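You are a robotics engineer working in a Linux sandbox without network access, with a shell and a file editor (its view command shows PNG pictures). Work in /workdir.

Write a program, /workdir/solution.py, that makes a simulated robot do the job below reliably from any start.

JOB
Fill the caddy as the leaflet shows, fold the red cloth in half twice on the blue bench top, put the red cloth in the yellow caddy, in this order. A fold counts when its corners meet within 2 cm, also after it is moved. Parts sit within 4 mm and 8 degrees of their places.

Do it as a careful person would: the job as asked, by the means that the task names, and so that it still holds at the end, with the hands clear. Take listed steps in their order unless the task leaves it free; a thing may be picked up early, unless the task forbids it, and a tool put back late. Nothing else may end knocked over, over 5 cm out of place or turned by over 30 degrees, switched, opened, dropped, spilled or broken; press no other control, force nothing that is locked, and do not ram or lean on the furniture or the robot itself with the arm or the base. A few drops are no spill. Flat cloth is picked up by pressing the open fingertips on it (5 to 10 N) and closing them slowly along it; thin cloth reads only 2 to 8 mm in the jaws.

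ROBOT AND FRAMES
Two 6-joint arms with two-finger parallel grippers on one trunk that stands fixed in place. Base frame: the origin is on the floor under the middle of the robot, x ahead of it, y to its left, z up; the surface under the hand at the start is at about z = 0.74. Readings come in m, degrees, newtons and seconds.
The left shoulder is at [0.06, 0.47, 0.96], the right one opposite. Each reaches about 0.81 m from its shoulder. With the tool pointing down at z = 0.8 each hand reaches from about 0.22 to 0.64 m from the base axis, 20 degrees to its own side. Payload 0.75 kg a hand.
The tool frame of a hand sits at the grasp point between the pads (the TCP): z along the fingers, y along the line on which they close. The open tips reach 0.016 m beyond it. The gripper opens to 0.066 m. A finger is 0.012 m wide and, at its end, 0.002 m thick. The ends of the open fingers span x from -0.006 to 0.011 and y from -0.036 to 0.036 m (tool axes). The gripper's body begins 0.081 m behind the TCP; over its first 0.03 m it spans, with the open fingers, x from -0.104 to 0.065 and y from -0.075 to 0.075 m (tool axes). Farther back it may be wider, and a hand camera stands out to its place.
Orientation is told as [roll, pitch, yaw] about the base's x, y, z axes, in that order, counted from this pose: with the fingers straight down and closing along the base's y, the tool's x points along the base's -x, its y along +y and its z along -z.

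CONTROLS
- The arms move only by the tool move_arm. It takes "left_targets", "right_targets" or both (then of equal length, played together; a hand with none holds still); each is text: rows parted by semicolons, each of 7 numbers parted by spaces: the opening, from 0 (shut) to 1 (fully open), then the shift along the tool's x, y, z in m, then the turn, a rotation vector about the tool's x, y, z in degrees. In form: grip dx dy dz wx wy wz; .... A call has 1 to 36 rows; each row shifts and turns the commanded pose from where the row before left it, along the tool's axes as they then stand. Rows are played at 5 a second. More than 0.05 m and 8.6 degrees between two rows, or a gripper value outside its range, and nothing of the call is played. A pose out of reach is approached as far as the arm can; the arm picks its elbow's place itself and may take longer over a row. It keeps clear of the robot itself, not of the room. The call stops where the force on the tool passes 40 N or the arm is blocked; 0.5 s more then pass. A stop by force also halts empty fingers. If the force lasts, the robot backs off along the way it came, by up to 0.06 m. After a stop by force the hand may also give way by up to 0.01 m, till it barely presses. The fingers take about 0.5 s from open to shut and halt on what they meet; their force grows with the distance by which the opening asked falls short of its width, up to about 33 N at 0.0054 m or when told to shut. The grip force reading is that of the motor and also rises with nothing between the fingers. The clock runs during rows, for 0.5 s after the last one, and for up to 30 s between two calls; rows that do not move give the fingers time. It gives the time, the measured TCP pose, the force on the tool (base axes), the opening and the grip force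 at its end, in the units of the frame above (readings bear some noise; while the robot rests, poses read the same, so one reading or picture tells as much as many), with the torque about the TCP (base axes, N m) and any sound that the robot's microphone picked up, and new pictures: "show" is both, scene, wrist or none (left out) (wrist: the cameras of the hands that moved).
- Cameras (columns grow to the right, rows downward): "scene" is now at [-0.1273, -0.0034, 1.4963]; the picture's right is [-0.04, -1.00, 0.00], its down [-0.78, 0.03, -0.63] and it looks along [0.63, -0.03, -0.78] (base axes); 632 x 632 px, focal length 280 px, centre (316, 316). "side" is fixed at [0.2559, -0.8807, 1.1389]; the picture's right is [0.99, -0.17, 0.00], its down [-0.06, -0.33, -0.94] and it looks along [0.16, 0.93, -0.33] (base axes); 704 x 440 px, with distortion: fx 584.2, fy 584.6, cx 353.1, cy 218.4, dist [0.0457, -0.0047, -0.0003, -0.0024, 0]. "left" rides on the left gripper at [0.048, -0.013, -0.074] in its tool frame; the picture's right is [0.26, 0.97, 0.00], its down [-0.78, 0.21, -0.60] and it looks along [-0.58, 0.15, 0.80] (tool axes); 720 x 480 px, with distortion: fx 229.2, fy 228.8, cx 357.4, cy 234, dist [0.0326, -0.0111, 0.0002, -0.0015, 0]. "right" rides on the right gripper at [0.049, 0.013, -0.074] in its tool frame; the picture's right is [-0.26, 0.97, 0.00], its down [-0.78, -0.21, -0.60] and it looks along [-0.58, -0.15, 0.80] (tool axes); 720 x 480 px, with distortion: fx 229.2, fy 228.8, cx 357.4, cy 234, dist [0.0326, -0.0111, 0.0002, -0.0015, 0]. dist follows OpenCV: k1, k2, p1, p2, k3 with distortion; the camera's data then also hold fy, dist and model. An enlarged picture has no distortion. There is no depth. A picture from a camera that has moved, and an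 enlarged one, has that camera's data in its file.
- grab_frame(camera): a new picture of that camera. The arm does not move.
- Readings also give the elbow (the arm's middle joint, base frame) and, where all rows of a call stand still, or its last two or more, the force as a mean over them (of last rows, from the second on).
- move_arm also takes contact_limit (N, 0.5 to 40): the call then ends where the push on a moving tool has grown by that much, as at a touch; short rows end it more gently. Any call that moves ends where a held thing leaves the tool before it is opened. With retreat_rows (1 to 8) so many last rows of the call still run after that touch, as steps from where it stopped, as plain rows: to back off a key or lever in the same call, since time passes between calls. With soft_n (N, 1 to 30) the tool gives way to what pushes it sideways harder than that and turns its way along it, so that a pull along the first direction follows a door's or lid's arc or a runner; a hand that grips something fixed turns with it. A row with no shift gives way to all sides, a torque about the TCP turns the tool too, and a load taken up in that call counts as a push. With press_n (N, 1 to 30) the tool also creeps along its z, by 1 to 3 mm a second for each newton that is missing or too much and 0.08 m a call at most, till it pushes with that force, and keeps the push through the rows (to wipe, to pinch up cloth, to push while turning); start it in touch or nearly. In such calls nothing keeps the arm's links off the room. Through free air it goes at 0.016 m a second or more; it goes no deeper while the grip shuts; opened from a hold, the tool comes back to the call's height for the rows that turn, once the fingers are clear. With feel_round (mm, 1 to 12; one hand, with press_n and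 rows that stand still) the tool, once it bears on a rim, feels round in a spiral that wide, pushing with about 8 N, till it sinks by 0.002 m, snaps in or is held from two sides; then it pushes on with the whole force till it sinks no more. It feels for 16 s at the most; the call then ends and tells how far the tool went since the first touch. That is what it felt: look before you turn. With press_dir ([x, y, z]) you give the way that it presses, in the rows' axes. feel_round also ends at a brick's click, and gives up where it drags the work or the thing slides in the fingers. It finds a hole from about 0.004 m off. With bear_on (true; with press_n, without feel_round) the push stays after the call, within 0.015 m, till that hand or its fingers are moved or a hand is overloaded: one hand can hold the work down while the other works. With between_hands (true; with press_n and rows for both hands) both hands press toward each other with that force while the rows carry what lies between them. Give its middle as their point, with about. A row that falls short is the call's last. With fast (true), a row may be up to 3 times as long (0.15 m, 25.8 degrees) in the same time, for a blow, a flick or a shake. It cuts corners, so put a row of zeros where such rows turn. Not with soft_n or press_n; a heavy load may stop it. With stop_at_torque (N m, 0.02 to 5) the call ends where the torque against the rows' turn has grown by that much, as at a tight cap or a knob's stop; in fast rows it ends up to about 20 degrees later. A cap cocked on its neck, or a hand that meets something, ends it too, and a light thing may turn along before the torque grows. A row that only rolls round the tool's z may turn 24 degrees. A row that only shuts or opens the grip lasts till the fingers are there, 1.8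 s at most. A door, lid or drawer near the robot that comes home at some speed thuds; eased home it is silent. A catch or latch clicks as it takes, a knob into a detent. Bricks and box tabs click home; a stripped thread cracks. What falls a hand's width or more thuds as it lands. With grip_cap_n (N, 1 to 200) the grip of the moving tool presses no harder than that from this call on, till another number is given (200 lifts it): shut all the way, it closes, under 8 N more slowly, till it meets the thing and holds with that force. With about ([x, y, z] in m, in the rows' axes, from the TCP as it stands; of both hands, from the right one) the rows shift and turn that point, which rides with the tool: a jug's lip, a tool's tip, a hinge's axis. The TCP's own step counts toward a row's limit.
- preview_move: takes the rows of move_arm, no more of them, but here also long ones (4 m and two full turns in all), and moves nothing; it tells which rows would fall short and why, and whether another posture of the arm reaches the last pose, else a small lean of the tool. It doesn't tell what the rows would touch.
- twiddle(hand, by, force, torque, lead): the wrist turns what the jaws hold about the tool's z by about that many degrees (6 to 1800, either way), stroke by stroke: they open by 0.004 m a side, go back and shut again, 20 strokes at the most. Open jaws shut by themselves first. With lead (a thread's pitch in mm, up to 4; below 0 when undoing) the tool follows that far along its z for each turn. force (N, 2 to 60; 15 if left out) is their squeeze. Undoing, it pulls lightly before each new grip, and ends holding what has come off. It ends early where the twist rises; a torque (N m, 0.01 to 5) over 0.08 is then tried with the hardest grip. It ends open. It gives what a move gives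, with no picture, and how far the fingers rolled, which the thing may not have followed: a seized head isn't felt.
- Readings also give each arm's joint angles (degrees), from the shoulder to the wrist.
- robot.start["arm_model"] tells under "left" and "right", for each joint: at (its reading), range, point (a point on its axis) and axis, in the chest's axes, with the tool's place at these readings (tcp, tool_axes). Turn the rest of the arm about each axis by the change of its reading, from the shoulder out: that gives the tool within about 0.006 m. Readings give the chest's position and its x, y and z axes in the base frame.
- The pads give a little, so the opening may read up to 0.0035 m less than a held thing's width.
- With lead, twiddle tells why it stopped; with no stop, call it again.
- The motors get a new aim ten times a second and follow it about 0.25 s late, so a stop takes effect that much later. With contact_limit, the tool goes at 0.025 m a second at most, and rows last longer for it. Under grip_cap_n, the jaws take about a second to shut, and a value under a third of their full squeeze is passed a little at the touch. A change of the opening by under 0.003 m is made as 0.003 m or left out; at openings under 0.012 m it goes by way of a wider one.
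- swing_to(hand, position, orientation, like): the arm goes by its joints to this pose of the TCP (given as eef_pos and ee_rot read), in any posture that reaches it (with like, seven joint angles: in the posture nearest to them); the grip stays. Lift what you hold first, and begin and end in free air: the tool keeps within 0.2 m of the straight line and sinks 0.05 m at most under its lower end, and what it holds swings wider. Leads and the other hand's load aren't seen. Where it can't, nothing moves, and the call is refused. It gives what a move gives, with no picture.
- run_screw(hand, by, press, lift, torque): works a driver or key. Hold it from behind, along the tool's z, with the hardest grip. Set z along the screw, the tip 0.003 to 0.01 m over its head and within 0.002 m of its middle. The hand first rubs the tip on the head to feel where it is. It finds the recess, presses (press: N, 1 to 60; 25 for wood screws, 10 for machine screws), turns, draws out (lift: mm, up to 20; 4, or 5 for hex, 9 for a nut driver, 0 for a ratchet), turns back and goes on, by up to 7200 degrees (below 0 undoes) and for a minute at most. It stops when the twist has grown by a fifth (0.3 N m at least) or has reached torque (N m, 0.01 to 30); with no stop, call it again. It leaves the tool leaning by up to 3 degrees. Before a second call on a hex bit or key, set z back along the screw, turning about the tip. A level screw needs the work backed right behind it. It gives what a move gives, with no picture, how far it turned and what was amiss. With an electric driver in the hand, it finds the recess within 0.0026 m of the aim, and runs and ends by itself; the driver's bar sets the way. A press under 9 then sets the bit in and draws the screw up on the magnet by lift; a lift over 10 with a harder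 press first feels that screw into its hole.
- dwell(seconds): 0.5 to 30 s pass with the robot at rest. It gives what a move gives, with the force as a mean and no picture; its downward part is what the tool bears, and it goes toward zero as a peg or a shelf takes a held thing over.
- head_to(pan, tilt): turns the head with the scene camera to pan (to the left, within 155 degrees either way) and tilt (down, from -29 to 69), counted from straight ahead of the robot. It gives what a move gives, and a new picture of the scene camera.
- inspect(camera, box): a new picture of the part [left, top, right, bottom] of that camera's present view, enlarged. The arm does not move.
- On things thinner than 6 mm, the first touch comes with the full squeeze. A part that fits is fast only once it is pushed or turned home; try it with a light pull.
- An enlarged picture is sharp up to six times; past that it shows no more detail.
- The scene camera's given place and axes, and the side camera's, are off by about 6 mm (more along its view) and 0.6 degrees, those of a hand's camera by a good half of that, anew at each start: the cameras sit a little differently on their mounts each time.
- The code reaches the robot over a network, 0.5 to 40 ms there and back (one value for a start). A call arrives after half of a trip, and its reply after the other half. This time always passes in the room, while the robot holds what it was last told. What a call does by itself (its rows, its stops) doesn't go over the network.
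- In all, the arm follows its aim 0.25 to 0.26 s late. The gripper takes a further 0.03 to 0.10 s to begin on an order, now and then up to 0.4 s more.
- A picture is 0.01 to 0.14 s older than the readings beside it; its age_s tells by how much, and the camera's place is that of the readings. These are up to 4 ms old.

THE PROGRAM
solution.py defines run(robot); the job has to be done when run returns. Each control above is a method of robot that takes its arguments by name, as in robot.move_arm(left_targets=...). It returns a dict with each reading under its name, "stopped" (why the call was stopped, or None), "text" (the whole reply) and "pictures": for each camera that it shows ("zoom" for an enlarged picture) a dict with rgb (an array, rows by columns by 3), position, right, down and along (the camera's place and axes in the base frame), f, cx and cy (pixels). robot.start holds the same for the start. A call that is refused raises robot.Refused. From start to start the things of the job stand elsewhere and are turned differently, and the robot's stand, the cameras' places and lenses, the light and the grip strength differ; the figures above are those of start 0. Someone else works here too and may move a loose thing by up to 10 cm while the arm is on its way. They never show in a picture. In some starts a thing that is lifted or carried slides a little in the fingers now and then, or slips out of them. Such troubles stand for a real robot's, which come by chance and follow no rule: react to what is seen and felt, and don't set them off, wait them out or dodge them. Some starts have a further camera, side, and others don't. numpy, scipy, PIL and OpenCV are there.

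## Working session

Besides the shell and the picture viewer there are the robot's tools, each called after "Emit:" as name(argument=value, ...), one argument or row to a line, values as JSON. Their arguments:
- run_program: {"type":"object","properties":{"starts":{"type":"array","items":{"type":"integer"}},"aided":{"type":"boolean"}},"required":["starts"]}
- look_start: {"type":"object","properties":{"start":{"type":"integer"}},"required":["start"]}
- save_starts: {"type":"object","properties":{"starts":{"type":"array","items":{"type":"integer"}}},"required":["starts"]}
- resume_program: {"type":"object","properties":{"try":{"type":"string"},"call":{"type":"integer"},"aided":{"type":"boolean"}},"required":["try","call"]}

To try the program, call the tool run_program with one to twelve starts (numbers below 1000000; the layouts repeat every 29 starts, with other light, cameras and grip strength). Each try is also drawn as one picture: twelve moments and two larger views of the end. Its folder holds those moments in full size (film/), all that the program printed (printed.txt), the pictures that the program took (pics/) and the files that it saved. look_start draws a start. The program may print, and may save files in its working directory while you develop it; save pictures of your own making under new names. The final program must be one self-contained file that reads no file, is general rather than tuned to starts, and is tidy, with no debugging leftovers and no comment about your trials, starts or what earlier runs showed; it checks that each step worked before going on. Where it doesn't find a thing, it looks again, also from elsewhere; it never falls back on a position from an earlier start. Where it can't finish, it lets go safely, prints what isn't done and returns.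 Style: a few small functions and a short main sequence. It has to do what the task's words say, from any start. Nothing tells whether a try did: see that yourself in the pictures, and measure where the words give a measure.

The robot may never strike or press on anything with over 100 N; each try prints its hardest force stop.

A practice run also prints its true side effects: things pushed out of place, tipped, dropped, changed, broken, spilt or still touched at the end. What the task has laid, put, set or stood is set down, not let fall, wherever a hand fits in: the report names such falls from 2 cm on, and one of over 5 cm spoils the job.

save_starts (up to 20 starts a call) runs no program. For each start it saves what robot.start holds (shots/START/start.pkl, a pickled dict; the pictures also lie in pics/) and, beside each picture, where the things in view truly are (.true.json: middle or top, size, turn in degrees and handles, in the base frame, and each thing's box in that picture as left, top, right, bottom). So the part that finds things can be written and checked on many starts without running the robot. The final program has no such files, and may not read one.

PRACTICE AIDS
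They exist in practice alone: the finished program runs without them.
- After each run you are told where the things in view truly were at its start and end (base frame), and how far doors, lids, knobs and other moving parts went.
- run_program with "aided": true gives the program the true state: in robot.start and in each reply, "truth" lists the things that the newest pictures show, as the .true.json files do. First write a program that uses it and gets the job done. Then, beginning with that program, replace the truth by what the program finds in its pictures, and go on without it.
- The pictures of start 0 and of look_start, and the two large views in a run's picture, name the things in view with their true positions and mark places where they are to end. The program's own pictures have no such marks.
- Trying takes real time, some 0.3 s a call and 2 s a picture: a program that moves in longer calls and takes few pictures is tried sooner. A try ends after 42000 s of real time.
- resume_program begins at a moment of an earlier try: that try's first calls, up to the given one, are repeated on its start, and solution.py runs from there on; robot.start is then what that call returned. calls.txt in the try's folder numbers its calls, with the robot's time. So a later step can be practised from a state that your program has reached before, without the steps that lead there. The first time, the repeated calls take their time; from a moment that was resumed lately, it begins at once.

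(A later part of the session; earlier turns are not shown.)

```bash
cd /workdir && cat src/b_view.py src/b_item.py
```

```text
# ---------------------------------------------------------------- pictures

MOUNT_SPREAD = np.array([0.0025, 0.0025, 0.0035, 0.004, 0.004, 0.004])   # how far a hand's camera may sit off its place


class View:
    """A picture with its camera's pose and lens."""

    def __init__(self, picture):
        axes = np.c_[picture["right"], picture["down"], picture["along"]]
        self.rgb = cv2.GaussianBlur(picture["rgb"].astype(np.float32), (0, 0), 0.8)
        self.told = frame(Rotation.from_matrix(axes).as_matrix(), picture["position"])
        self.pose = self.told
        self.focal = np.array([picture["f"], picture.get("fy", picture["f"])])
        self.centre = np.array([picture["cx"], picture["cy"]]) - 0.5
        self.dist = np.array(picture.get("dist", np.zeros(5)), float)

    def pixel(self, points, pose=None):
        """Where points of the base frame show; those behind the camera fall outside."""
        local = apply(inv(self.pose if pose is None else pose), points)
        x, y = (np.clip(local[..., i] / np.maximum(local[..., 2], 1e-4), -2.2, 2.2) for i in (0, 1))
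        k1, k2, p1, p2, k3 = self.dist
        r = np.minimum(x * x + y * y, 4)
        return self.centre + self.focal * np.stack(
            [x * k + 2 * p1 * x * y + p2 * (r + 2 * x * x), y * k + p1 * (r + 2 * y * y) + 2 * p2 * x * y], -1)

    def on_plane(self, pixels, height):
        """The points at a given height that show at pixels of an undistorted picture."""
        flat = (pixels - self.centre) / self.focal
        rays = np.insert(flat, 2, 1, axis=-1) @ self.pose[:3, :3].T
        return self.pose[:3, 3] + rays * (height - self.pose[2, 3]) / rays[..., 2:]

    def outline(self, mask, height):
        """The outline of the mask's largest patch, taken to lie at a given height."""
        mask = cv2.morphologyEx(mask.astype(np.uint8), cv2.MORPH_CLOSE, np.ones((3, 3)))
        patches = cv2.findContours(mask, cv2.RETR_EXTERNAL, cv2.CHAIN_APPROX_NONE)[0]
        if not patches:
            raise Trouble("nothing of that colour is in view")
        return self.on_plane(max(patches, key=cv2.contourArea)[:, 0], height)

    def blank(self, image, points):
        """Clear the part of an image that the points span."""
        return cv2.fillConvexPoly(image, cv2.convexHull(self.pixel(points).astype(np.int32)), 0)

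    def box(self, points):
        """The part of the picture that holds the points."""
        pixels, size = self.pixel(points), np.array(self.rgb.shape[1::-1])
        low, high = np.clip(pixels.min(0), 0, size), np.clip(pixels.max(0), 0, size)
        half = size / 2 * np.clip(((high - low) / size).max(), 1 / 6, 1)
        middle = np.clip((low + high) / 2, half, size - half)
        return [int(round(v)) for v in np.r_[middle - half, middle + half]]


def sample(image, pixels):
    pixels = pixels.astype(np.float32)
    return cv2.remap(image, pixels[..., 0], pixels[..., 1], cv2.INTER_LINEAR, borderValue=(np.nan,) * 4)


def yellowness(rgb):
    """From 0.2 to 0.6 on the caddy, about 0 on wood and white, below 0 on the bench."""
    red, green, blue = np.moveaxis(rgb, -1, 0)
    return (green - blue - np.abs(red - green)) / (rgb.max(-1) + 10)


def middles(ends):
    """Middle and outward normal of short edges given by the pixels of their two ends."""
    return ends.mean(0), unit((ends[1] - ends[0])[..., ::-1] * [-1, 1])


def fit_edges(project, strength, spread, reaches):
    """Fit a model's edges to a picture.

    project(x) gives the edges' ends in pixels, strength(pixels) the step across them along
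    rows of pixels; spread is the prior's deviation of x. Gives x, its information matrix and
    which edges were met.
    """
    x, prior = np.zeros(len(spread)), np.diag(1 / np.square(spread))
    for reach in reaches:
        middle, normal = middles(project(x))
        steps = np.arange(-reach - 2, reach + 2.1, 0.5)
        step = np.nan_to_num(strength(middle[:, None] + steps[:, None] * normal[:, None]))
        peaks = (step[:, 1:-1] > 1) & (step[:, 1:-1] >= np.maximum(step[:, :-2], step[:, 2:]))
        steps, seen = steps[2:-2], peaks.any(1)
        best = np.argmax(peaks * (step * np.exp(-0.5 * (steps / reach) ** 2))[:, 1:-1], 1) + 1
        before, peak, after = (step[np.arange(len(step)), best + i] for i in (-1, 0, 1))
        fine = 0.25 * np.clip((before - after) / np.minimum(before - 2 * peak + after, -1e-6), -2, 2)
        found = middle + (steps[best] + fine)[:, None] * normal
        for scale in reach / np.array([3, 3, 5, 5]):
            miss, slope = slopes(lambda y: ((project(y).mean(0) - found) * normal).sum(1), x)
            weight = seen / (2 * scale * (1 + (miss / scale) ** 2)) ** 2
            information = slope.T @ (slope * weight[:, None])
            x = x - np.linalg.solve(information + prior, slope.T @ (weight * miss) + prior @ x)
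    return x, information, seen & (np.abs(miss) < reaches[-1] / 3)


def fit_fingers(view, mount):
    """The error of a hand camera's mount, from the dark ends of the open fingers; its information; the edges met."""
    outline = np.array([(0.0167, 0.0509, -0.024), (0.0082, 0.0346, 0.016), (0.0082, 0.033, 0.016),
                        (-0.0017, 0.033, 0.016), (-0.0043, 0.033, 0.002)])
    lines = [np.linspace(a, b, int(norm(b - a) / 0.0015) + 1)[1:-1] for a, b in itertools.pairwise(outline)]
    edges = np.concatenate([[line[:-1], line[1:]] for line in lines], 1)
    edges, bright = np.concatenate([edges, edges[::-1] * [1, -1, 1]], 1), view.rgb.max(2)

    def strength(pixels):
        rows = sample(bright, pixels)
        return (rows[:, 4:] - rows[:, :-4]) / 8

    def fit(start):
        x, information, met = fit_edges(lambda x: view.pixel(edges, mount @ nudge(start + x)), strength,
                                        2 * MOUNT_SPREAD, (12, 8, 5, 3, 3))
        return start + x, information, met

    return max((fit(np.r_[shift, np.zeros(4)]) for shift in itertools.product((-0.005, 0, 0.005), repeat=2)),
               key=lambda fit: fit[2].sum())


# ---------------------------------------------------------------- the caddy

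def caddy_edges(eye):
    """Short edges on the caddy's outline and round its holes, seen from a point; all in the caddy's frame.

    The yellow lies to their left. Also tells which of them are rims of plain holes.
    """
    corners = [(-0.13, -0.124), (0.07, -0.124), (0.13, -0.124), (0.13, 0.124), (0.07, 0.124), (-0.13, 0.124)]
    edges = []
    for a, b in itertools.pairwise(np.insert(corners + corners[:1], 2, 0, axis=1)):
        height = 0 if np.cross(eye - a, b - a)[2] > 0 else RIM if min(a[0], b[0]) > 0 else WALL
        shares = np.arange(0.0035, norm(b - a), 0.007)
        edges += [(a + unit(b - a) * share + UP * height, unit(b - a), False) for share in shares]
    for (x, y, radius), angle in itertools.product(HOLES.values(), rad(np.arange(0, 360, 12))):
        plain = radius < 0.015
        edges.append(([x, y, RIM] + along(angle) * (radius if plain else 0.0227), along(angle - np.pi / 2), plain))
    points, ways, plain = map(np.array, zip(*edges))
    return points + 0.0005 * np.array([-1, 1])[:, None, None] * ways, plain


def best_overlap(view, poses, blur=2):
    """Of many similar poses of the caddy, the one whose edges lie best on the picture's."""
    edges, plain = caddy_edges(apply(inv(poses[len(poses) // 2]), view.pose[:3, 3]))
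    score = cv2.GaussianBlur(np.clip(yellowness(view.rgb), 0, 0.2), (0, 0), blur)
    middle, normal = middles(view.pixel(apply_each(poses, edges[:, ~plain])))
    inner, outer = (sample(score, middle + side * blur * normal) for side in (-1.5, 1.5))
    return poses[np.argmax(np.nansum(inner - outer, 1))]


def fit_caddy(view, caddy, spread=(0.01, 0.04), reaches=(24, 14, 8, 5, 3, 3)):
    """The camera pose from which the caddy looks as it does, its information, and the edges met."""
    edges, plain = caddy_edges(apply(inv(caddy), view.pose[:3, 3]))
    edges = apply(caddy, edges)

    def strength(pixels):
        rows = sample(view.rgb, pixels)
        wide = np.pad(rows, ((0, 0), (8, 3), (0, 0)), "edge")
        yellow, red = yellowness(wide), wide[..., 0] + 1
        inner = np.minimum(yellow[:, :-15], yellow[:, 5:-10])
        fall = np.where(plain[:, None], 1 - red[:, 15:] / red[:, 5:-10], inner - yellow[:, 15:])
        return norm(rows[:, :-4] - rows[:, 4:], axis=2) / 12 * np.clip(fall / 0.08 - 1, 0, 1) * (inner > 0.06)

    x, information, met = max((fit_edges(lambda x: view.pixel(edges, view.pose @ nudge(x)), strength, np.repeat(spread, 3),
                                         reaches[first:]) for first in range(len(reaches) - 2)), key=lambda fit: fit[2].sum())
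    return view.pose @ nudge(x), information, met


def search_caddy(view, caddy):
    """The same for a camera whose pose is only roughly known."""
    spins = turn(rad(list(itertools.product(range(-8, 9), range(-8, 9), range(-10, 11, 2)))))
    seen, fits = best_overlap(view, np.array([view.pose @ frame(spin) @ inv(view.pose) @ caddy for spin in spins]), 4), []
    for lean in ((0, 0, 0), (0.04, 0, 0), (-0.04, 0, 0), (0, 0.04, 0), (0, -0.04, 0)):
        guess = seen @ frame(turn(lean))
        eye, information, met = fit_caddy(view, guess)
        fits.append((caddy @ inv(guess) @ eye, information, met))
    return max(fits, key=lambda fit: fit[2].sum())


def spot_caddy(view):
    """The square of the caddy's size that best covers a scene picture's largest yellow patch."""
    outline, squares = view.outline(yellowness(view.rgb) > 0.17, BENCH + 0.015), []
    for yaw in rad(np.arange(0, 90, 1.5)):
        plan = on_bench(outline.mean(0), yaw) @ frame(origin=(-0.32, -0.32, 0))
        hull = cv2.convexHull(np.int32(apply(inv(plan), outline)[:, :2] / 0.004 + 0.5))
        top = cv2.fillConvexPoly(np.zeros((160, 160), np.float32), hull, 1)
        _, score, _, place = cv2.minMaxLoc(cv2.blur(top, (57, 57)) + cv2.blur(top, (65, 65)) - cv2.blur(top, (75, 75)))
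        squares.append((score, yaw, *apply(plan, np.r_[place, 0] * 0.004)))
    _, yaw, *point = max(squares)
    return on_bench(point, yaw)


def find_caddy(view):
    """Search an enlarged scene picture for the caddy's pose."""
    square, fits = spot_caddy(view), []
    for quarter in (0, 90, 180, 270):
        caddy = square @ frame(turn(UP * rad(quarter)))
        for shifts, spins, blur in ((np.arange(-10, 11) * 0.006, np.arange(-9, 10, 3), 5), (np.arange(-4, 5) * 0.003, range(-3, 4), 2)):
            poses = [caddy @ frame(turn(UP * rad(spin))) for spin in spins]
            caddy = best_overlap(view, np.array([shifted(pose, (x, y, 0)) for pose in poses for x in shifts for y in shifts]), blur)
        eye, _, met = fit_caddy(view, caddy, (0.02, 0.03), (8, 5, 3, 3))
        fits.append((view.pose @ inv(eye) @ caddy, met.sum()))
    pose, met = max(fits, key=lambda fit: fit[1])
    if met < 120:
        raise Trouble("the caddy isn't in this picture")
    return pose


# ---------------------------------------------------------------- the cloth and the bench

def redness(rgb):
    """About 0.6 on the cloth; below 0.2 on the bench, the caddy and wood."""
    red, green, blue = np.moveaxis(rgb, -1, 0)
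    return (red - green - np.abs(green - blue)) / (red + 20)


class Cloth:
    """The cloth as a picture shows it. Its corners go near left, near right, far right, far left."""

    def __init__(self, view):
        self.outline = view.outline(redness(view.rgb) > 0.2, BENCH + 0.002)
        self.view = view #DEV
        angle = rad((cv2.minAreaRect(self.outline[:, :2].astype(np.float32))[2] + 45) % 90 - 45)
        self.corners = np.array([self.outline[np.argmax(self.outline @ along(angle + way))]
                                 for way in rad([135, 225, 315, 45])])
        self.middle = self.corners.mean(0)
        self.leftward = unit(self.corners[0] - self.corners[1])
        self.ahead = np.cross(self.leftward, UP)
        self.width = norm(self.corners[0] - self.corners[1])
        self.sides = norm(self.corners[[3, 2]] - self.corners[[0, 1]], axis=1)
        self.depth = self.sides.max()

    def rim(self, point, way):
        """Where the outline is met from a point within it, along a way."""
        offsets = self.outline - point
        ahead = offsets[(np.abs(offsets @ np.cross(UP, way)) < 0.02) & (offsets @ way > 0)] @ way
        if not len(ahead):
            raise Trouble("the cloth is out of shape")
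        return point + way * np.median(ahead)

    def side_frame(self, right, length):
        """A frame at a right corner, with its y along the near or far side there, fitted over some length."""
        across, onward = ((self.outline - self.corners[right]) @ way for way in (self.leftward, self.ahead))
        side = (np.abs(onward) < 0.035) & (across > 0.02) & (across < length)
        if side.sum() < 10:
            raise Trouble("the cloth is out of shape")
        return on_bench(self.corner(right), heading(self.ahead) - np.polyfit(across[side], onward[side], 1)[0])

    def corner(self, which, later=None):
        """A corner of the box that holds all the layers there, in this picture or a later one."""
        ways, outline = np.array([self.ahead, self.leftward]), (Cloth(later) if later else self).outline
        ways *= np.sign(ways @ (self.corners[which] - self.middle))[:, None]
        corner = outline[np.argmax(outline @ ways.sum(0))]
        near = outline[norm(outline - corner, axis=1) < 0.04]
        return np.percentile(near @ ways.T, 92, axis=0) @ ways + UP * BENCH

    def shows(self, view):
        """Whether another picture has red all over the cloth's inner part, wherever no finger hides it."""
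        rgb = sample(view.rgb, view.pixel(0.7 * self.outline[None] + 0.3 * self.middle))
        red = redness(rgb)[rgb.max(-1) > 70] > 0.2
        return red.sum() > 0.9 * len(red)

    def fit(self, view):
        """The camera pose from which the outline looks as it does, its information, and the edges met."""
        red, edges = redness(view.rgb), np.stack([self.outline[:-12:8], self.outline[12::8]])

        def strength(pixels):
            rows = sample(red, pixels)
            return (rows[:, :-4] - rows[:, 4:]) / 0.1 * (sample(view.rgb.max(2), pixels)[:, 4:] > 70)

        x, information, met = fit_edges(lambda x: view.pixel(edges, view.pose @ nudge(x)),
                                        strength, np.repeat([0.008, 0.015], 3), (24, 12, 6, 4))
        return view.pose @ nudge(x), information, met


def find_brink(view, xs, ys):
    """Which of the ys is the bench's left edge, where its blue gives way to the pale wall beyond."""
    rgb = sample(view.rgb, view.pixel(np.stack(np.broadcast_arrays(xs[:, None], ys, BENCH), -1)))
    inner, outer = rgb[:, :-8] + 1, rgb[:, 8:] + 1
    steps = np.log(outer[..., 0] / inner[..., 0])
    fading = np.log(inner[..., 2] / outer[..., 2]) + steps
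    steps = np.where((inner[..., 2] > np.maximum(inner[..., 0], 70)) & (fading > 0.1), steps, 0)
    score = np.convolve(np.nan_to_num(steps).clip(0).mean(0), np.ones(5) / 5, "same")
    if score.max() < 0.03:
        raise Trouble("the bench's edge isn't in view")
    return ys[4 + score.argmax()]
# ---------------------------------------------------------------- the parts

Part = collections.namedtuple("Part", "name cap body height radius shoulder cap_radius cap_foot grip")
BOTTLE = (0.085, 0.0177, 0.06, 0.0135, 0.07, 0.087)
PEN = (0.125, 0.0067, 0.1, 0.0077, 0.1, 0.114)
PARTS = [*(Part(colour, colour, "white", *BOTTLE) for colour in ("purple", "blue", "green", "red")),
         Part("spirit", "black", "black", 0.089, 0.0124, 0.062, 0.0095, 0.072, 0.089),
         Part("thermometer", "orange", "grey", *PEN), Part("marker", "black", "black", *PEN)]

UPRIGHT = [np.eye(3)]               # the axes of a part that stands, and of one that has fallen over
LYING = [turn(UP * yaw) @ turn([0, np.pi / 2, 0]) for yaw in rad(np.arange(0, 360, 6))]

PALETTE = [                         # how things show, in shade and in gloss
    ("bench", 130, 155, 180), ("bench", 158, 176, 200), ("white", 215, 215, 215), ("grey", 115, 120, 132),
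    ("black", 55, 52, 56), ("black", 85, 84, 90), ("yellow", 200, 175, 50), ("yellow", 235, 225, 150),
    ("yellow", 160, 130, 30), ("orange", 225, 135, 50), ("orange", 230, 160, 95), ("purple", 170, 88, 208),
    ("purple", 170, 122, 205), ("blue", 70, 125, 215), ("blue", 105, 155, 230), ("green", 80, 187, 117),
    ("green", 104, 182, 146), ("red", 217, 86, 85), ("red", 225, 135, 133)]


def colours(view):
    """For each pixel, the name of the nearest colour of the palette; the bench sets the white balance."""
    def tone(rgb):
        return np.log(np.asarray(rgb) + 12) @ [[1.6, 0, 0.15], [-1.6, 1, 0.15], [0, -1, 0.15]]

    ahead = view.on_plane(np.indices(view.rgb.shape[:2])[::-1].transpose(1, 2, 0), BENCH)[..., 0]
    bench = view.rgb[(view.rgb[..., 2] > 1.1 * view.rgb[..., 0] + 5) & (ahead > 0.25) & (ahead < 0.85)]
    gains = PALETTE[0][1:] / np.median(bench, 0) if len(bench) else np.ones(3)
    tones = tone(view.rgb * np.sqrt(gains * gains.mean()))
    return np.array([name for name, *_ in PALETTE])[np.argmin([norm(tones - tone(rgb), axis=2) for _, *rgb in PALETTE], 0)]


def coverage(view, mask, feet, axis, heights, widths):
    """For each foot of a part, the share of points at these heights and sideways offsets that fall on the mask."""
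    sides = unit(np.cross(axis, feet - view.pose[:3, 3]))[:, None]
    height, width = np.array(list(itertools.product(heights, widths))).T[..., None]
    return np.nan_to_num(sample(mask.astype(np.float32), view.pixel(feet[:, None] + axis * height + sides * width))).mean(1)


def likeness(view, masks, part, feet, axis):
    """For each foot, how well the colours on and round the part's cap and body fit, from 0 to 1."""
    def share(which, heights, widths):
        return coverage(view, masks[which], feet, axis, heights, widths)

    cap, body = np.linspace(part.cap_foot, part.height, 4), np.linspace(part.height - 0.08, part.cap_foot - 0.025, 5)
    inside, outside = np.array([-0.7, 0, 0.7]), np.array([-1, 1])
    return (share(0, cap, inside * part.cap_radius) * (0.4 + 0.6 * share(1, body, inside * part.radius))
            * (1 - share(0, cap, outside * (part.cap_radius + 0.004)))
            * (1 - share(0, [part.height + 1.5 * part.cap_radius + 0.004], inside * part.cap_radius) / 2)
            * (1 - share(1, body, outside * (part.radius + 0.004))))


def find_part(view, part, attitudes):
    """The likeliest poses of a part in a picture, best first; it is UPRIGHT or LYING."""
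    tones = colours(view)
    masks, cap = (tones == part.cap, tones == part.body), (part.cap_foot + part.height) / 2
    height = BENCH + 0.002 + (cap if attitudes is UPRIGHT else part.radius)
    caps = view.on_plane(np.argwhere(masks[0][::2, ::2])[:, ::-1] * 2, height)
    caps = caps[(caps[:, 0] > 0.17) & (caps[:, 0] < 0.8)][:30000]
    caps = caps[::1 + len(caps) * len(attitudes) // 200000]
    scores = np.array([likeness(view, masks, part, caps - axes[:, 2] * cap, axes[:, 2]) for axes in attitudes if len(caps)])
    for _ in range(4):
        if scores.max(initial=0) > 0.15:
            which, where = np.unravel_index(scores.argmax(), scores.shape)
            yield frame(attitudes[which], caps[where]) @ frame(origin=-UP * cap)
            scores = scores * (norm(caps - caps[where], axis=1) > 0.03)


def cap_cover(view, part, pose):
    """The share of a part's cap that shows in its colour."""
    return coverage(view, colours(view) == part.cap, pose[None, :3, 3], pose[:3, 2],
                    np.linspace(part.cap_foot + 0.003, part.height, 5), np.linspace(-0.6, 0.6, 5) * part.cap_radius)[0]


def plausible(view, part, pose):
    """Whether the cap has its colour there, and a fallen part has bench, caddy or cloth on both sides."""
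    ground = (colours(view) == "bench") | (yellowness(view.rgb) > 0.17) | (redness(view.rgb) > 0.2)
    beside = coverage(view, ground, pose[None, :3, 3], pose[:3, 2], np.linspace(-0.015, part.height + 0.015, 9),
                      np.array([-1, 1]) * (part.radius + 0.015))
    return cap_cover(view, part, pose) > 0.22 and (pose[2, 2] > 0.5 or beside[0] > 0.5)


def settled(view, part, pose):
    """A part's seen pose, made upright; or else made level and slid along the line of sight onto the bench."""
    axes, cap, eye = UPRIGHT[0], apply(pose, UP * part.grip), view.pose[:3, 3]
    if pose[2, 2] < 0.5:
        axes = turn(UP * heading(pose[:, 2])) @ LYING[0]
        cap = eye + (cap - eye) * (BENCH + 0.002 + part.radius - eye[2]) / (cap - eye)[2]
    return frame(axes, cap) @ frame(origin=-UP * part.grip)


def part_edges(part, eye):
    """Short edges on a part's outline and under its cap, seen from a point; all in the part's frame."""
    facing, edges = heading(eye), []
    for radius, low, high in ((part.radius, 0.001, part.shoulder), (part.cap_radius, part.cap_foot, part.height - 0.001)):
        half = np.arccos(min(radius / norm(eye[:2]), 1))
        for side, z in itertools.product((-half, half), np.arange(low + 0.002, high - 0.002, 0.002)):
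            edges.append([along(facing + side) * radius + UP * (z + end) for end in (0, 0.0005)])
        rims = [(low, eye[2] > 0 or low > 0.001)] + [(high, eye[2] < high)] * (low > 0.001)
        for z, near in rims:
            for angle in np.linspace(-half, half, 20) if near else np.linspace(half, 2 * np.pi - half, 28):
                edges.append([along(facing + angle + end) * radius + UP * z for end in (-0.02, 0.02)])
    return np.transpose(edges, (1, 0, 2))


def contrast(before, after):
    """Over 1 where two colours differ clearly."""
    return norm(before - after, axis=-1) / (0.0125 * (before + after).mean(-1) + 2)


def fit_part(view, part, pose, spread):
    """A part's pose (origin at its foot) fitted to a picture, and the share of its edges there that were met.

    The spread bounds the shift of its top and its lean from the given pose.
    """
    edges = part_edges(part, apply(inv(pose), view.pose[:3, 3])) - UP * part.height
    smooth, blurred = (cv2.GaussianBlur(view.rgb, (0, 0), sigma) for sigma in (1, 2.5))
    steps = np.random.default_rng(0).uniform(-1, 1, (3000, 6)) * np.r_[spread, 0]
    tops = pose @ frame(origin=UP * part.height) @ np.array([nudge(step) for step in steps])
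    middle, normal = middles(view.pixel(apply_each(tops, edges[:, ::2])))
    scores = np.nansum(np.minimum(contrast(sample(blurred, middle + 2 * normal), sample(blurred, middle - 2 * normal)), 6), 1)

    def strength(pixels):
        rows = sample(smooth, pixels)
        return np.log2(1 + contrast(rows[:, :-4], rows[:, 4:]))

    fits = []
    for top in tops[np.argsort(-scores)[:6]]:
        x, _, met = fit_edges(lambda x: view.pixel(apply(top @ nudge(np.r_[x, 0]), edges)), strength,
                              np.array(spread) / 2, (10, 6, 4, 3, 3))
        top = top @ nudge(np.r_[x, 0])
        shown = np.isfinite(sample(smooth[..., 0], view.pixel(apply(top, edges)))).mean()
        fits.append((top @ frame(origin=-UP * part.height), met.mean() / max(shown, 0.6)))
    return max(fits, key=lambda fit: fit[1])


def fit_near(view, part, pose):
    """The same for a part near a pose; where its edges are faint, the search starts from its colours."""
    fits = [fit_part(view, part, pose, (0.015, 0.015, 0.009, 0.02, 0.02))]
    if fits[0][1] < 0.55:
        fits += [fit_part(view, part, pose, spread)
                 for spread in ((0.027, 0.027, 0.012, 0.03, 0.03), (0.012, 0.012, 0.009, 0.13, 0.13))]
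        seeded = [fit_part(view, part, guess, (0.004, 0.004, 0.008, 0.02, 0.02))
                  for guess in find_part(view, part, UPRIGHT if pose[2, 2] > 0.5 else LYING)]
        fits += [fit for fit in seeded if norm((fit[0] - pose)[:2, 3]) < 0.03]
    return max(fits, key=lambda fit: fit[1])
```

```bash
cd /workdir && cat src/e_haul.py src/g_main.py
```

```text
# ---------------------------------------------------------------- sliding the caddy

BERTHS = [on_bench(point) for point in ((0.385, -0.125), (0.37, -0.13), (0.35, -0.135))]   # the left hand reaches the bay there
PIVOT = frame(origin=(0.06, 0, 0))  # the filled caddy turns most readily about this point
WALL_GRIPS = np.array([             # in the caddy's frame; none leans over the parts
    tip_pose((x, y, 0.013 + 0.008 * np.sin(tilt)), yaw, tilt)
    for xs, ys, yaws, tilts in [([-0.128], (-0.08, 0, 0.06), (90, -90), (0, 15, 30)),
                                ((-0.085, -0.04), (-0.122, 0.122), [0], (0, 15, 30)),
                                ([-0.04], (-0.122, 0.122), [180], [0]), ([-0.08], (-0.122, 0.122), [180], (0, 15))]
    for x, y, yaw, tilt in itertools.product(xs, ys, rad(yaws), rad(tilts))])


def find_clutter(cell):
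    """Points of the bench that something other than the filled caddy covers."""
    view = overview(cell)
    covered = np.float32(colours(view) != "bench")
    own = [caddy_corners(cell.caddy, 0.008), *(corners_round(part, seat(cell.caddy, part), 0.005) for part in PARTS)]
    for points in own:
        view.blank(covered, points)
    points = np.array(list(itertools.product(np.arange(0.18, 0.76, 0.01), np.arange(-0.8, 0.3, 0.01), [BENCH])))
    return points[sample(cv2.blur(covered, (5, 5)), view.pixel(points)[None])[0] > 0.6]


def swept(route, clutter):
    """How many points of the clutter the caddy meets in these poses."""
    return (np.abs(apply_each(inv(route), clutter[None])[0, ..., :2]) < 0.145).all(-1).any(0).sum()


def routes(start, goal):
    """Ways for the caddy, as poses a short step apart: its pivot goes by a third place, and it turns on the way."""
    (first, last), yaw = ((pose @ PIVOT)[:2, 3] for pose in (start, goal)), heading(start[:, 0])
    spin = heading((inv(start) @ goal)[:, 0])
    places = [first, last, *itertools.product((0.42, 0.46, 0.5), (min(first[1], last[1]) - 0.04, (first[1] + last[1]) / 2))]
    spins = [spin] if abs(spin) < rad(140) else [spin, spin - 2 * np.pi * np.sign(spin)]
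    for spin, via, share in itertools.product(spins, places, (0, 0.5, 1)):
        stops, steps = np.array([[*first, yaw], [*via, yaw + spin * share], [*last, yaw + spin]]), []
        for a, b in itertools.pairwise(stops):
            steps += list(np.linspace(a, b, int(np.ceil(norm((b - a) / [0.02, 0.02, rad(7)]))), endpoint=False))
        yield np.array([on_bench(step, step[2]) @ inv(PIVOT) for step in steps + [stops[-1]]])


def grip_costs(arm, route):
    """For each step of a route and each wall grip: how hard it wrings the fingers; inf where the arm can't follow."""
    hands = route[:, None] @ WALL_GRIPS
    points, wrists = hands[..., :3, 3], hands[..., :3, 3] - WRIST * hands[..., :3, 2]
    stretch, outward = norm(wrists - arm.shoulder, axis=-1), unit((wrists - arm.shoulder)[..., :2])
    lean, spin = ((hands[..., :2, 2] * outward).sum(-1), np.cross(hands[..., :3, 1], UP)[..., :2])
    fine = ((0.22 + 0.5 * lean < stretch) & (stretch < 0.575) & ((spin * outward).sum(-1) > np.cos(rad(150)))
            & (np.minimum(points, (points + wrists) / 2)[..., 0] > 0.29))
    weights = apply_each(route, np.array([[[0.04, 0, 0]]]))[0, :, 0]
    shifts, turns = np.diff(weights, axis=0), np.diff(np.unwrap([heading(pose[:, 0]) for pose in route]))
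    lengths = np.hypot(norm(shifts, axis=1), 0.1 * turns)[:, None]
    torques = 0.1 ** 2 * turns[:, None] + np.cross(weights[1:, None] - points[1:], shifts[:, None])[..., 2]
    return np.where(fine[1:] & fine[:-1], lengths * (1 + np.abs(lean[1:]) + (torques / lengths / 0.08) ** 4), np.inf)


def plan_haul(arm, route, clutter):
    """The cost of a route with its best grips, the first of these, and the part of the route that it serves."""
    totals, lasts = np.zeros(len(WALL_GRIPS)), np.zeros(len(WALL_GRIPS), int)
    for costs in grip_costs(arm, route)[::-1]:
        change = totals > totals.min() + 0.5
        totals, lasts = costs + np.where(change, totals.min() + 0.5, totals), np.where(change, 1, lasts + 1)
    return totals.min() + 0.05 * swept(route, clutter), WALL_GRIPS[totals.argmin()], route[:lasts[totals.argmin()] + 1]


def haul(cell, goals, within):
    """Slide the caddy by its wall to the clearest of some poses, till its corners are about that near their places."""
    arm, clutter = cell.right, find_clutter(cell)
    goal = min(goals, key=lambda goal: swept(goal[None], clutter))
    print('goal',goal[:2,3],[swept(g[None],clutter) for g in goals]) #DEV
    for slack in np.linspace(0, 0.014, 8):
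        if norm(gap(cell.caddy, goal) * np.repeat([1, 0.11], 3)) < within + slack:
            return
        cost, grip, route = min((plan_haul(arm, route, clutter) for route in routes(cell.caddy, goal)), key=lambda plan: plan[0])
        print('haul',round(cost,2),len(route),grip[:3,3],np.degrees([heading(grip[:,1])-np.pi/2,np.arccos(-grip[2,2])]).round(),route[-1][:2,3],round(np.degrees(heading(route[-1][:,0])))) #DEV
        if cost == np.inf:
            break
        try:
            slide_by_wall(arm, route @ grip)
        except Trouble as trouble:
            print(f"{trouble}; trying again")
        arm.jaws(0.2, 0.3)
        arm.move(arm.raised(arm.hand(), 0.04), arm.raised(arm.hand(), 0.15), step=0.02)
        survey(cell)
        caddy_truth(cell,route[-1]) #DEV
    raise Trouble("the caddy doesn't slide to its place")


def slide_by_wall(arm, hands):
    """Pinch the caddy's wall with the first of these poses and go slowly through the others, bearing some weight.
    The caddy lags in its turn, which wrings the fingers apart; the hand makes up for that at the end."""
    arm.swing(arm.raised(hands[0], 0.16))
    arm.jaws(0.3)
    arm.doubt[[12, 13], [12, 13]] += 0.003 ** 2
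    arm.sight(fit_caddy, 40, 0.025)
    arm.move(arm.raised(hands[0], 0.04))
    arm.settle(arm.raised(hands[0], 0.025), 0.003)
    arm.move(hands[0], step=0.008)
    arm.jaws(0.22, 0.16, 0.1, 0, 0, grip_cap_n=200)
    say(arm,'wall',hands[0]) #DEV
    wall = arm.reading("finger_gap")
    if not 0.002 < wall < 0.009:
        raise Trouble("the fingers missed the caddy's wall")
    arm.move(*(shifted(blend(a, b, share), UP * 0.004) for a, b in itertools.pairwise(hands) for share in (1 / 3, 2 / 3, 1)))
    say(arm,'hauled',hands[-1]) #DEV
    lag = np.sign(gap(arm.hand(), hands[-1])[5]) * min((arm.reading("finger_gap") - wall) / 0.014, rad(15))
    if abs(lag) > rad(3):
        arm.move(*(arm.eased(leaned(shifted(hands[-1], UP * 0.004), UP * lag * share)) for share in np.linspace(0.2, 1, 5)))
        say(arm,f'led {np.degrees(lag):.0f}',hands[-1]) #DEV


# ---------------------------------------------------------------- the job

def withdraw(cell):
    """Let go safely: what a hand holds is lowered first."""
    for arm in cell.arms:
        with contextlib.suppress(Trouble, cell.robot.Refused):
            drop = (arm.tip() if arm.held is None else (arm.hand() @ arm.held)[:3, 3])[2] - BENCH - 0.01
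            if arm.grip == 0 and arm.reading("finger_gap") > 0.001 and drop > 0.01:
                arm.move(arm.eased(shifted(arm.hand(), -UP * drop)), contact_limit=15)
        with contextlib.suppress(Trouble, cell.robot.Refused):
            arm.held = None
            arm.jaws(max(arm.grip, 0.7))
            if arm.tip()[2] < BENCH + 0.15:
                rise(arm)


def persist(cell, step, *arguments, till=None):
    """Take a step with the cloth, and anew after a mishap; `till` looks whether it has worked."""
    for _ in range(3):
        try:
            outcome = step(cell, *arguments)
            if till is None:
                return outcome
        except Trouble as trouble:
            print(f"{trouble}; trying again")
            withdraw(cell)
        if till and till():
            return
    raise Trouble(f"the step '{step.__name__.replace('_', ' ')}' doesn't work")


def halved(cell, size, side):
    """Whether the cloth, which had that depth and width, is now half as long on one side."""
    cloth = see_cloth(cell)
    seen = np.array([cloth.depth, cloth.width])
    if np.abs(seen - size / (1 + np.eye(2)[side])).max() < 0.035:
        return True
    if np.abs(seen - size).max() < 0.045:
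        return False
    raise Trouble("the cloth is out of shape")


def in_bay(cell):
    """Whether the cloth lies in the caddy's bay."""
    cloth = see_cloth(cell)
    cloth_truth(cell,'bay',F=cell.caddy@frame(origin=BAY)) #DEV
    return norm((apply(inv(cell.caddy), cloth.middle) - BAY)[:2]) < 0.07


def fold(cell):
    flat = see_cloth(cell)
    size = np.array([flat.depth, flat.width])
    persist(cell, first_fold, flat.depth, till=lambda: halved(cell, size, 0))
    cell.more=dict(size=size); save(cell,'fold1') #DEV
    persist(cell, second_fold, persist(cell, Brink, END_GRIP), till=lambda: halved(cell, size / (2, 1), 1))


def put_away(cell):
    """Slide the caddy within the left hand's reach, lay the cloth in it, and slide it back."""
    overview(cell)
    home = cell.caddy
    haul(cell, BERTHS, 0.018)
    try:
        cell.left.doubt[range(12, 15), range(12, 15)] += 0.008 ** 2
        calibrate(cell.left)
        errors = cell.left.errors
        persist(cell, turn_cloth)
        cell.more=dict(home=home,errors=errors); save(cell,'turned') #DEV
        persist(cell, lay_in, persist(cell, Brink, CORNER_GRIP), errors, till=lambda: in_bay(cell))
        save(cell,'laid') #DEV
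    finally:
        withdraw(cell)
        haul(cell, [home], 0.026)


def check(cell):
    """Look it all over; a part that has left its hole is put back."""
    missing = [part.name for part in PARTS if not (seated(cell, part) or stow(cell, part))] + ["cloth"] * (not in_bay(cell))
    if missing:
        raise Trouble(f"not seen in the caddy: {', '.join(missing)}")


def run(robot):
    cell = Cell(robot)
    todo = {"fill the caddy": fill, "fold the cloth": fold, "put the cloth in the caddy": put_away, "check it all": check}
    try:
        _note(robot.start) #DEV
        survey(cell)
        if TRUTH: cell.G=to_scene(cell) #DEV
        for arm in cell.arms:
            calibrate(arm)
            arm.park()
        for name, step in list(todo.items()):
            step(cell)
            del todo[name]
            save(cell,step.__name__) #DEV
        print("The job is done.")
    except Exception as trouble:
        import traceback; print(traceback.format_exc()[-900:]) #DEV
        withdraw(cell)
        print(f"Stopped, because {trouble}. Not done: {', '.join(todo)}.")
```

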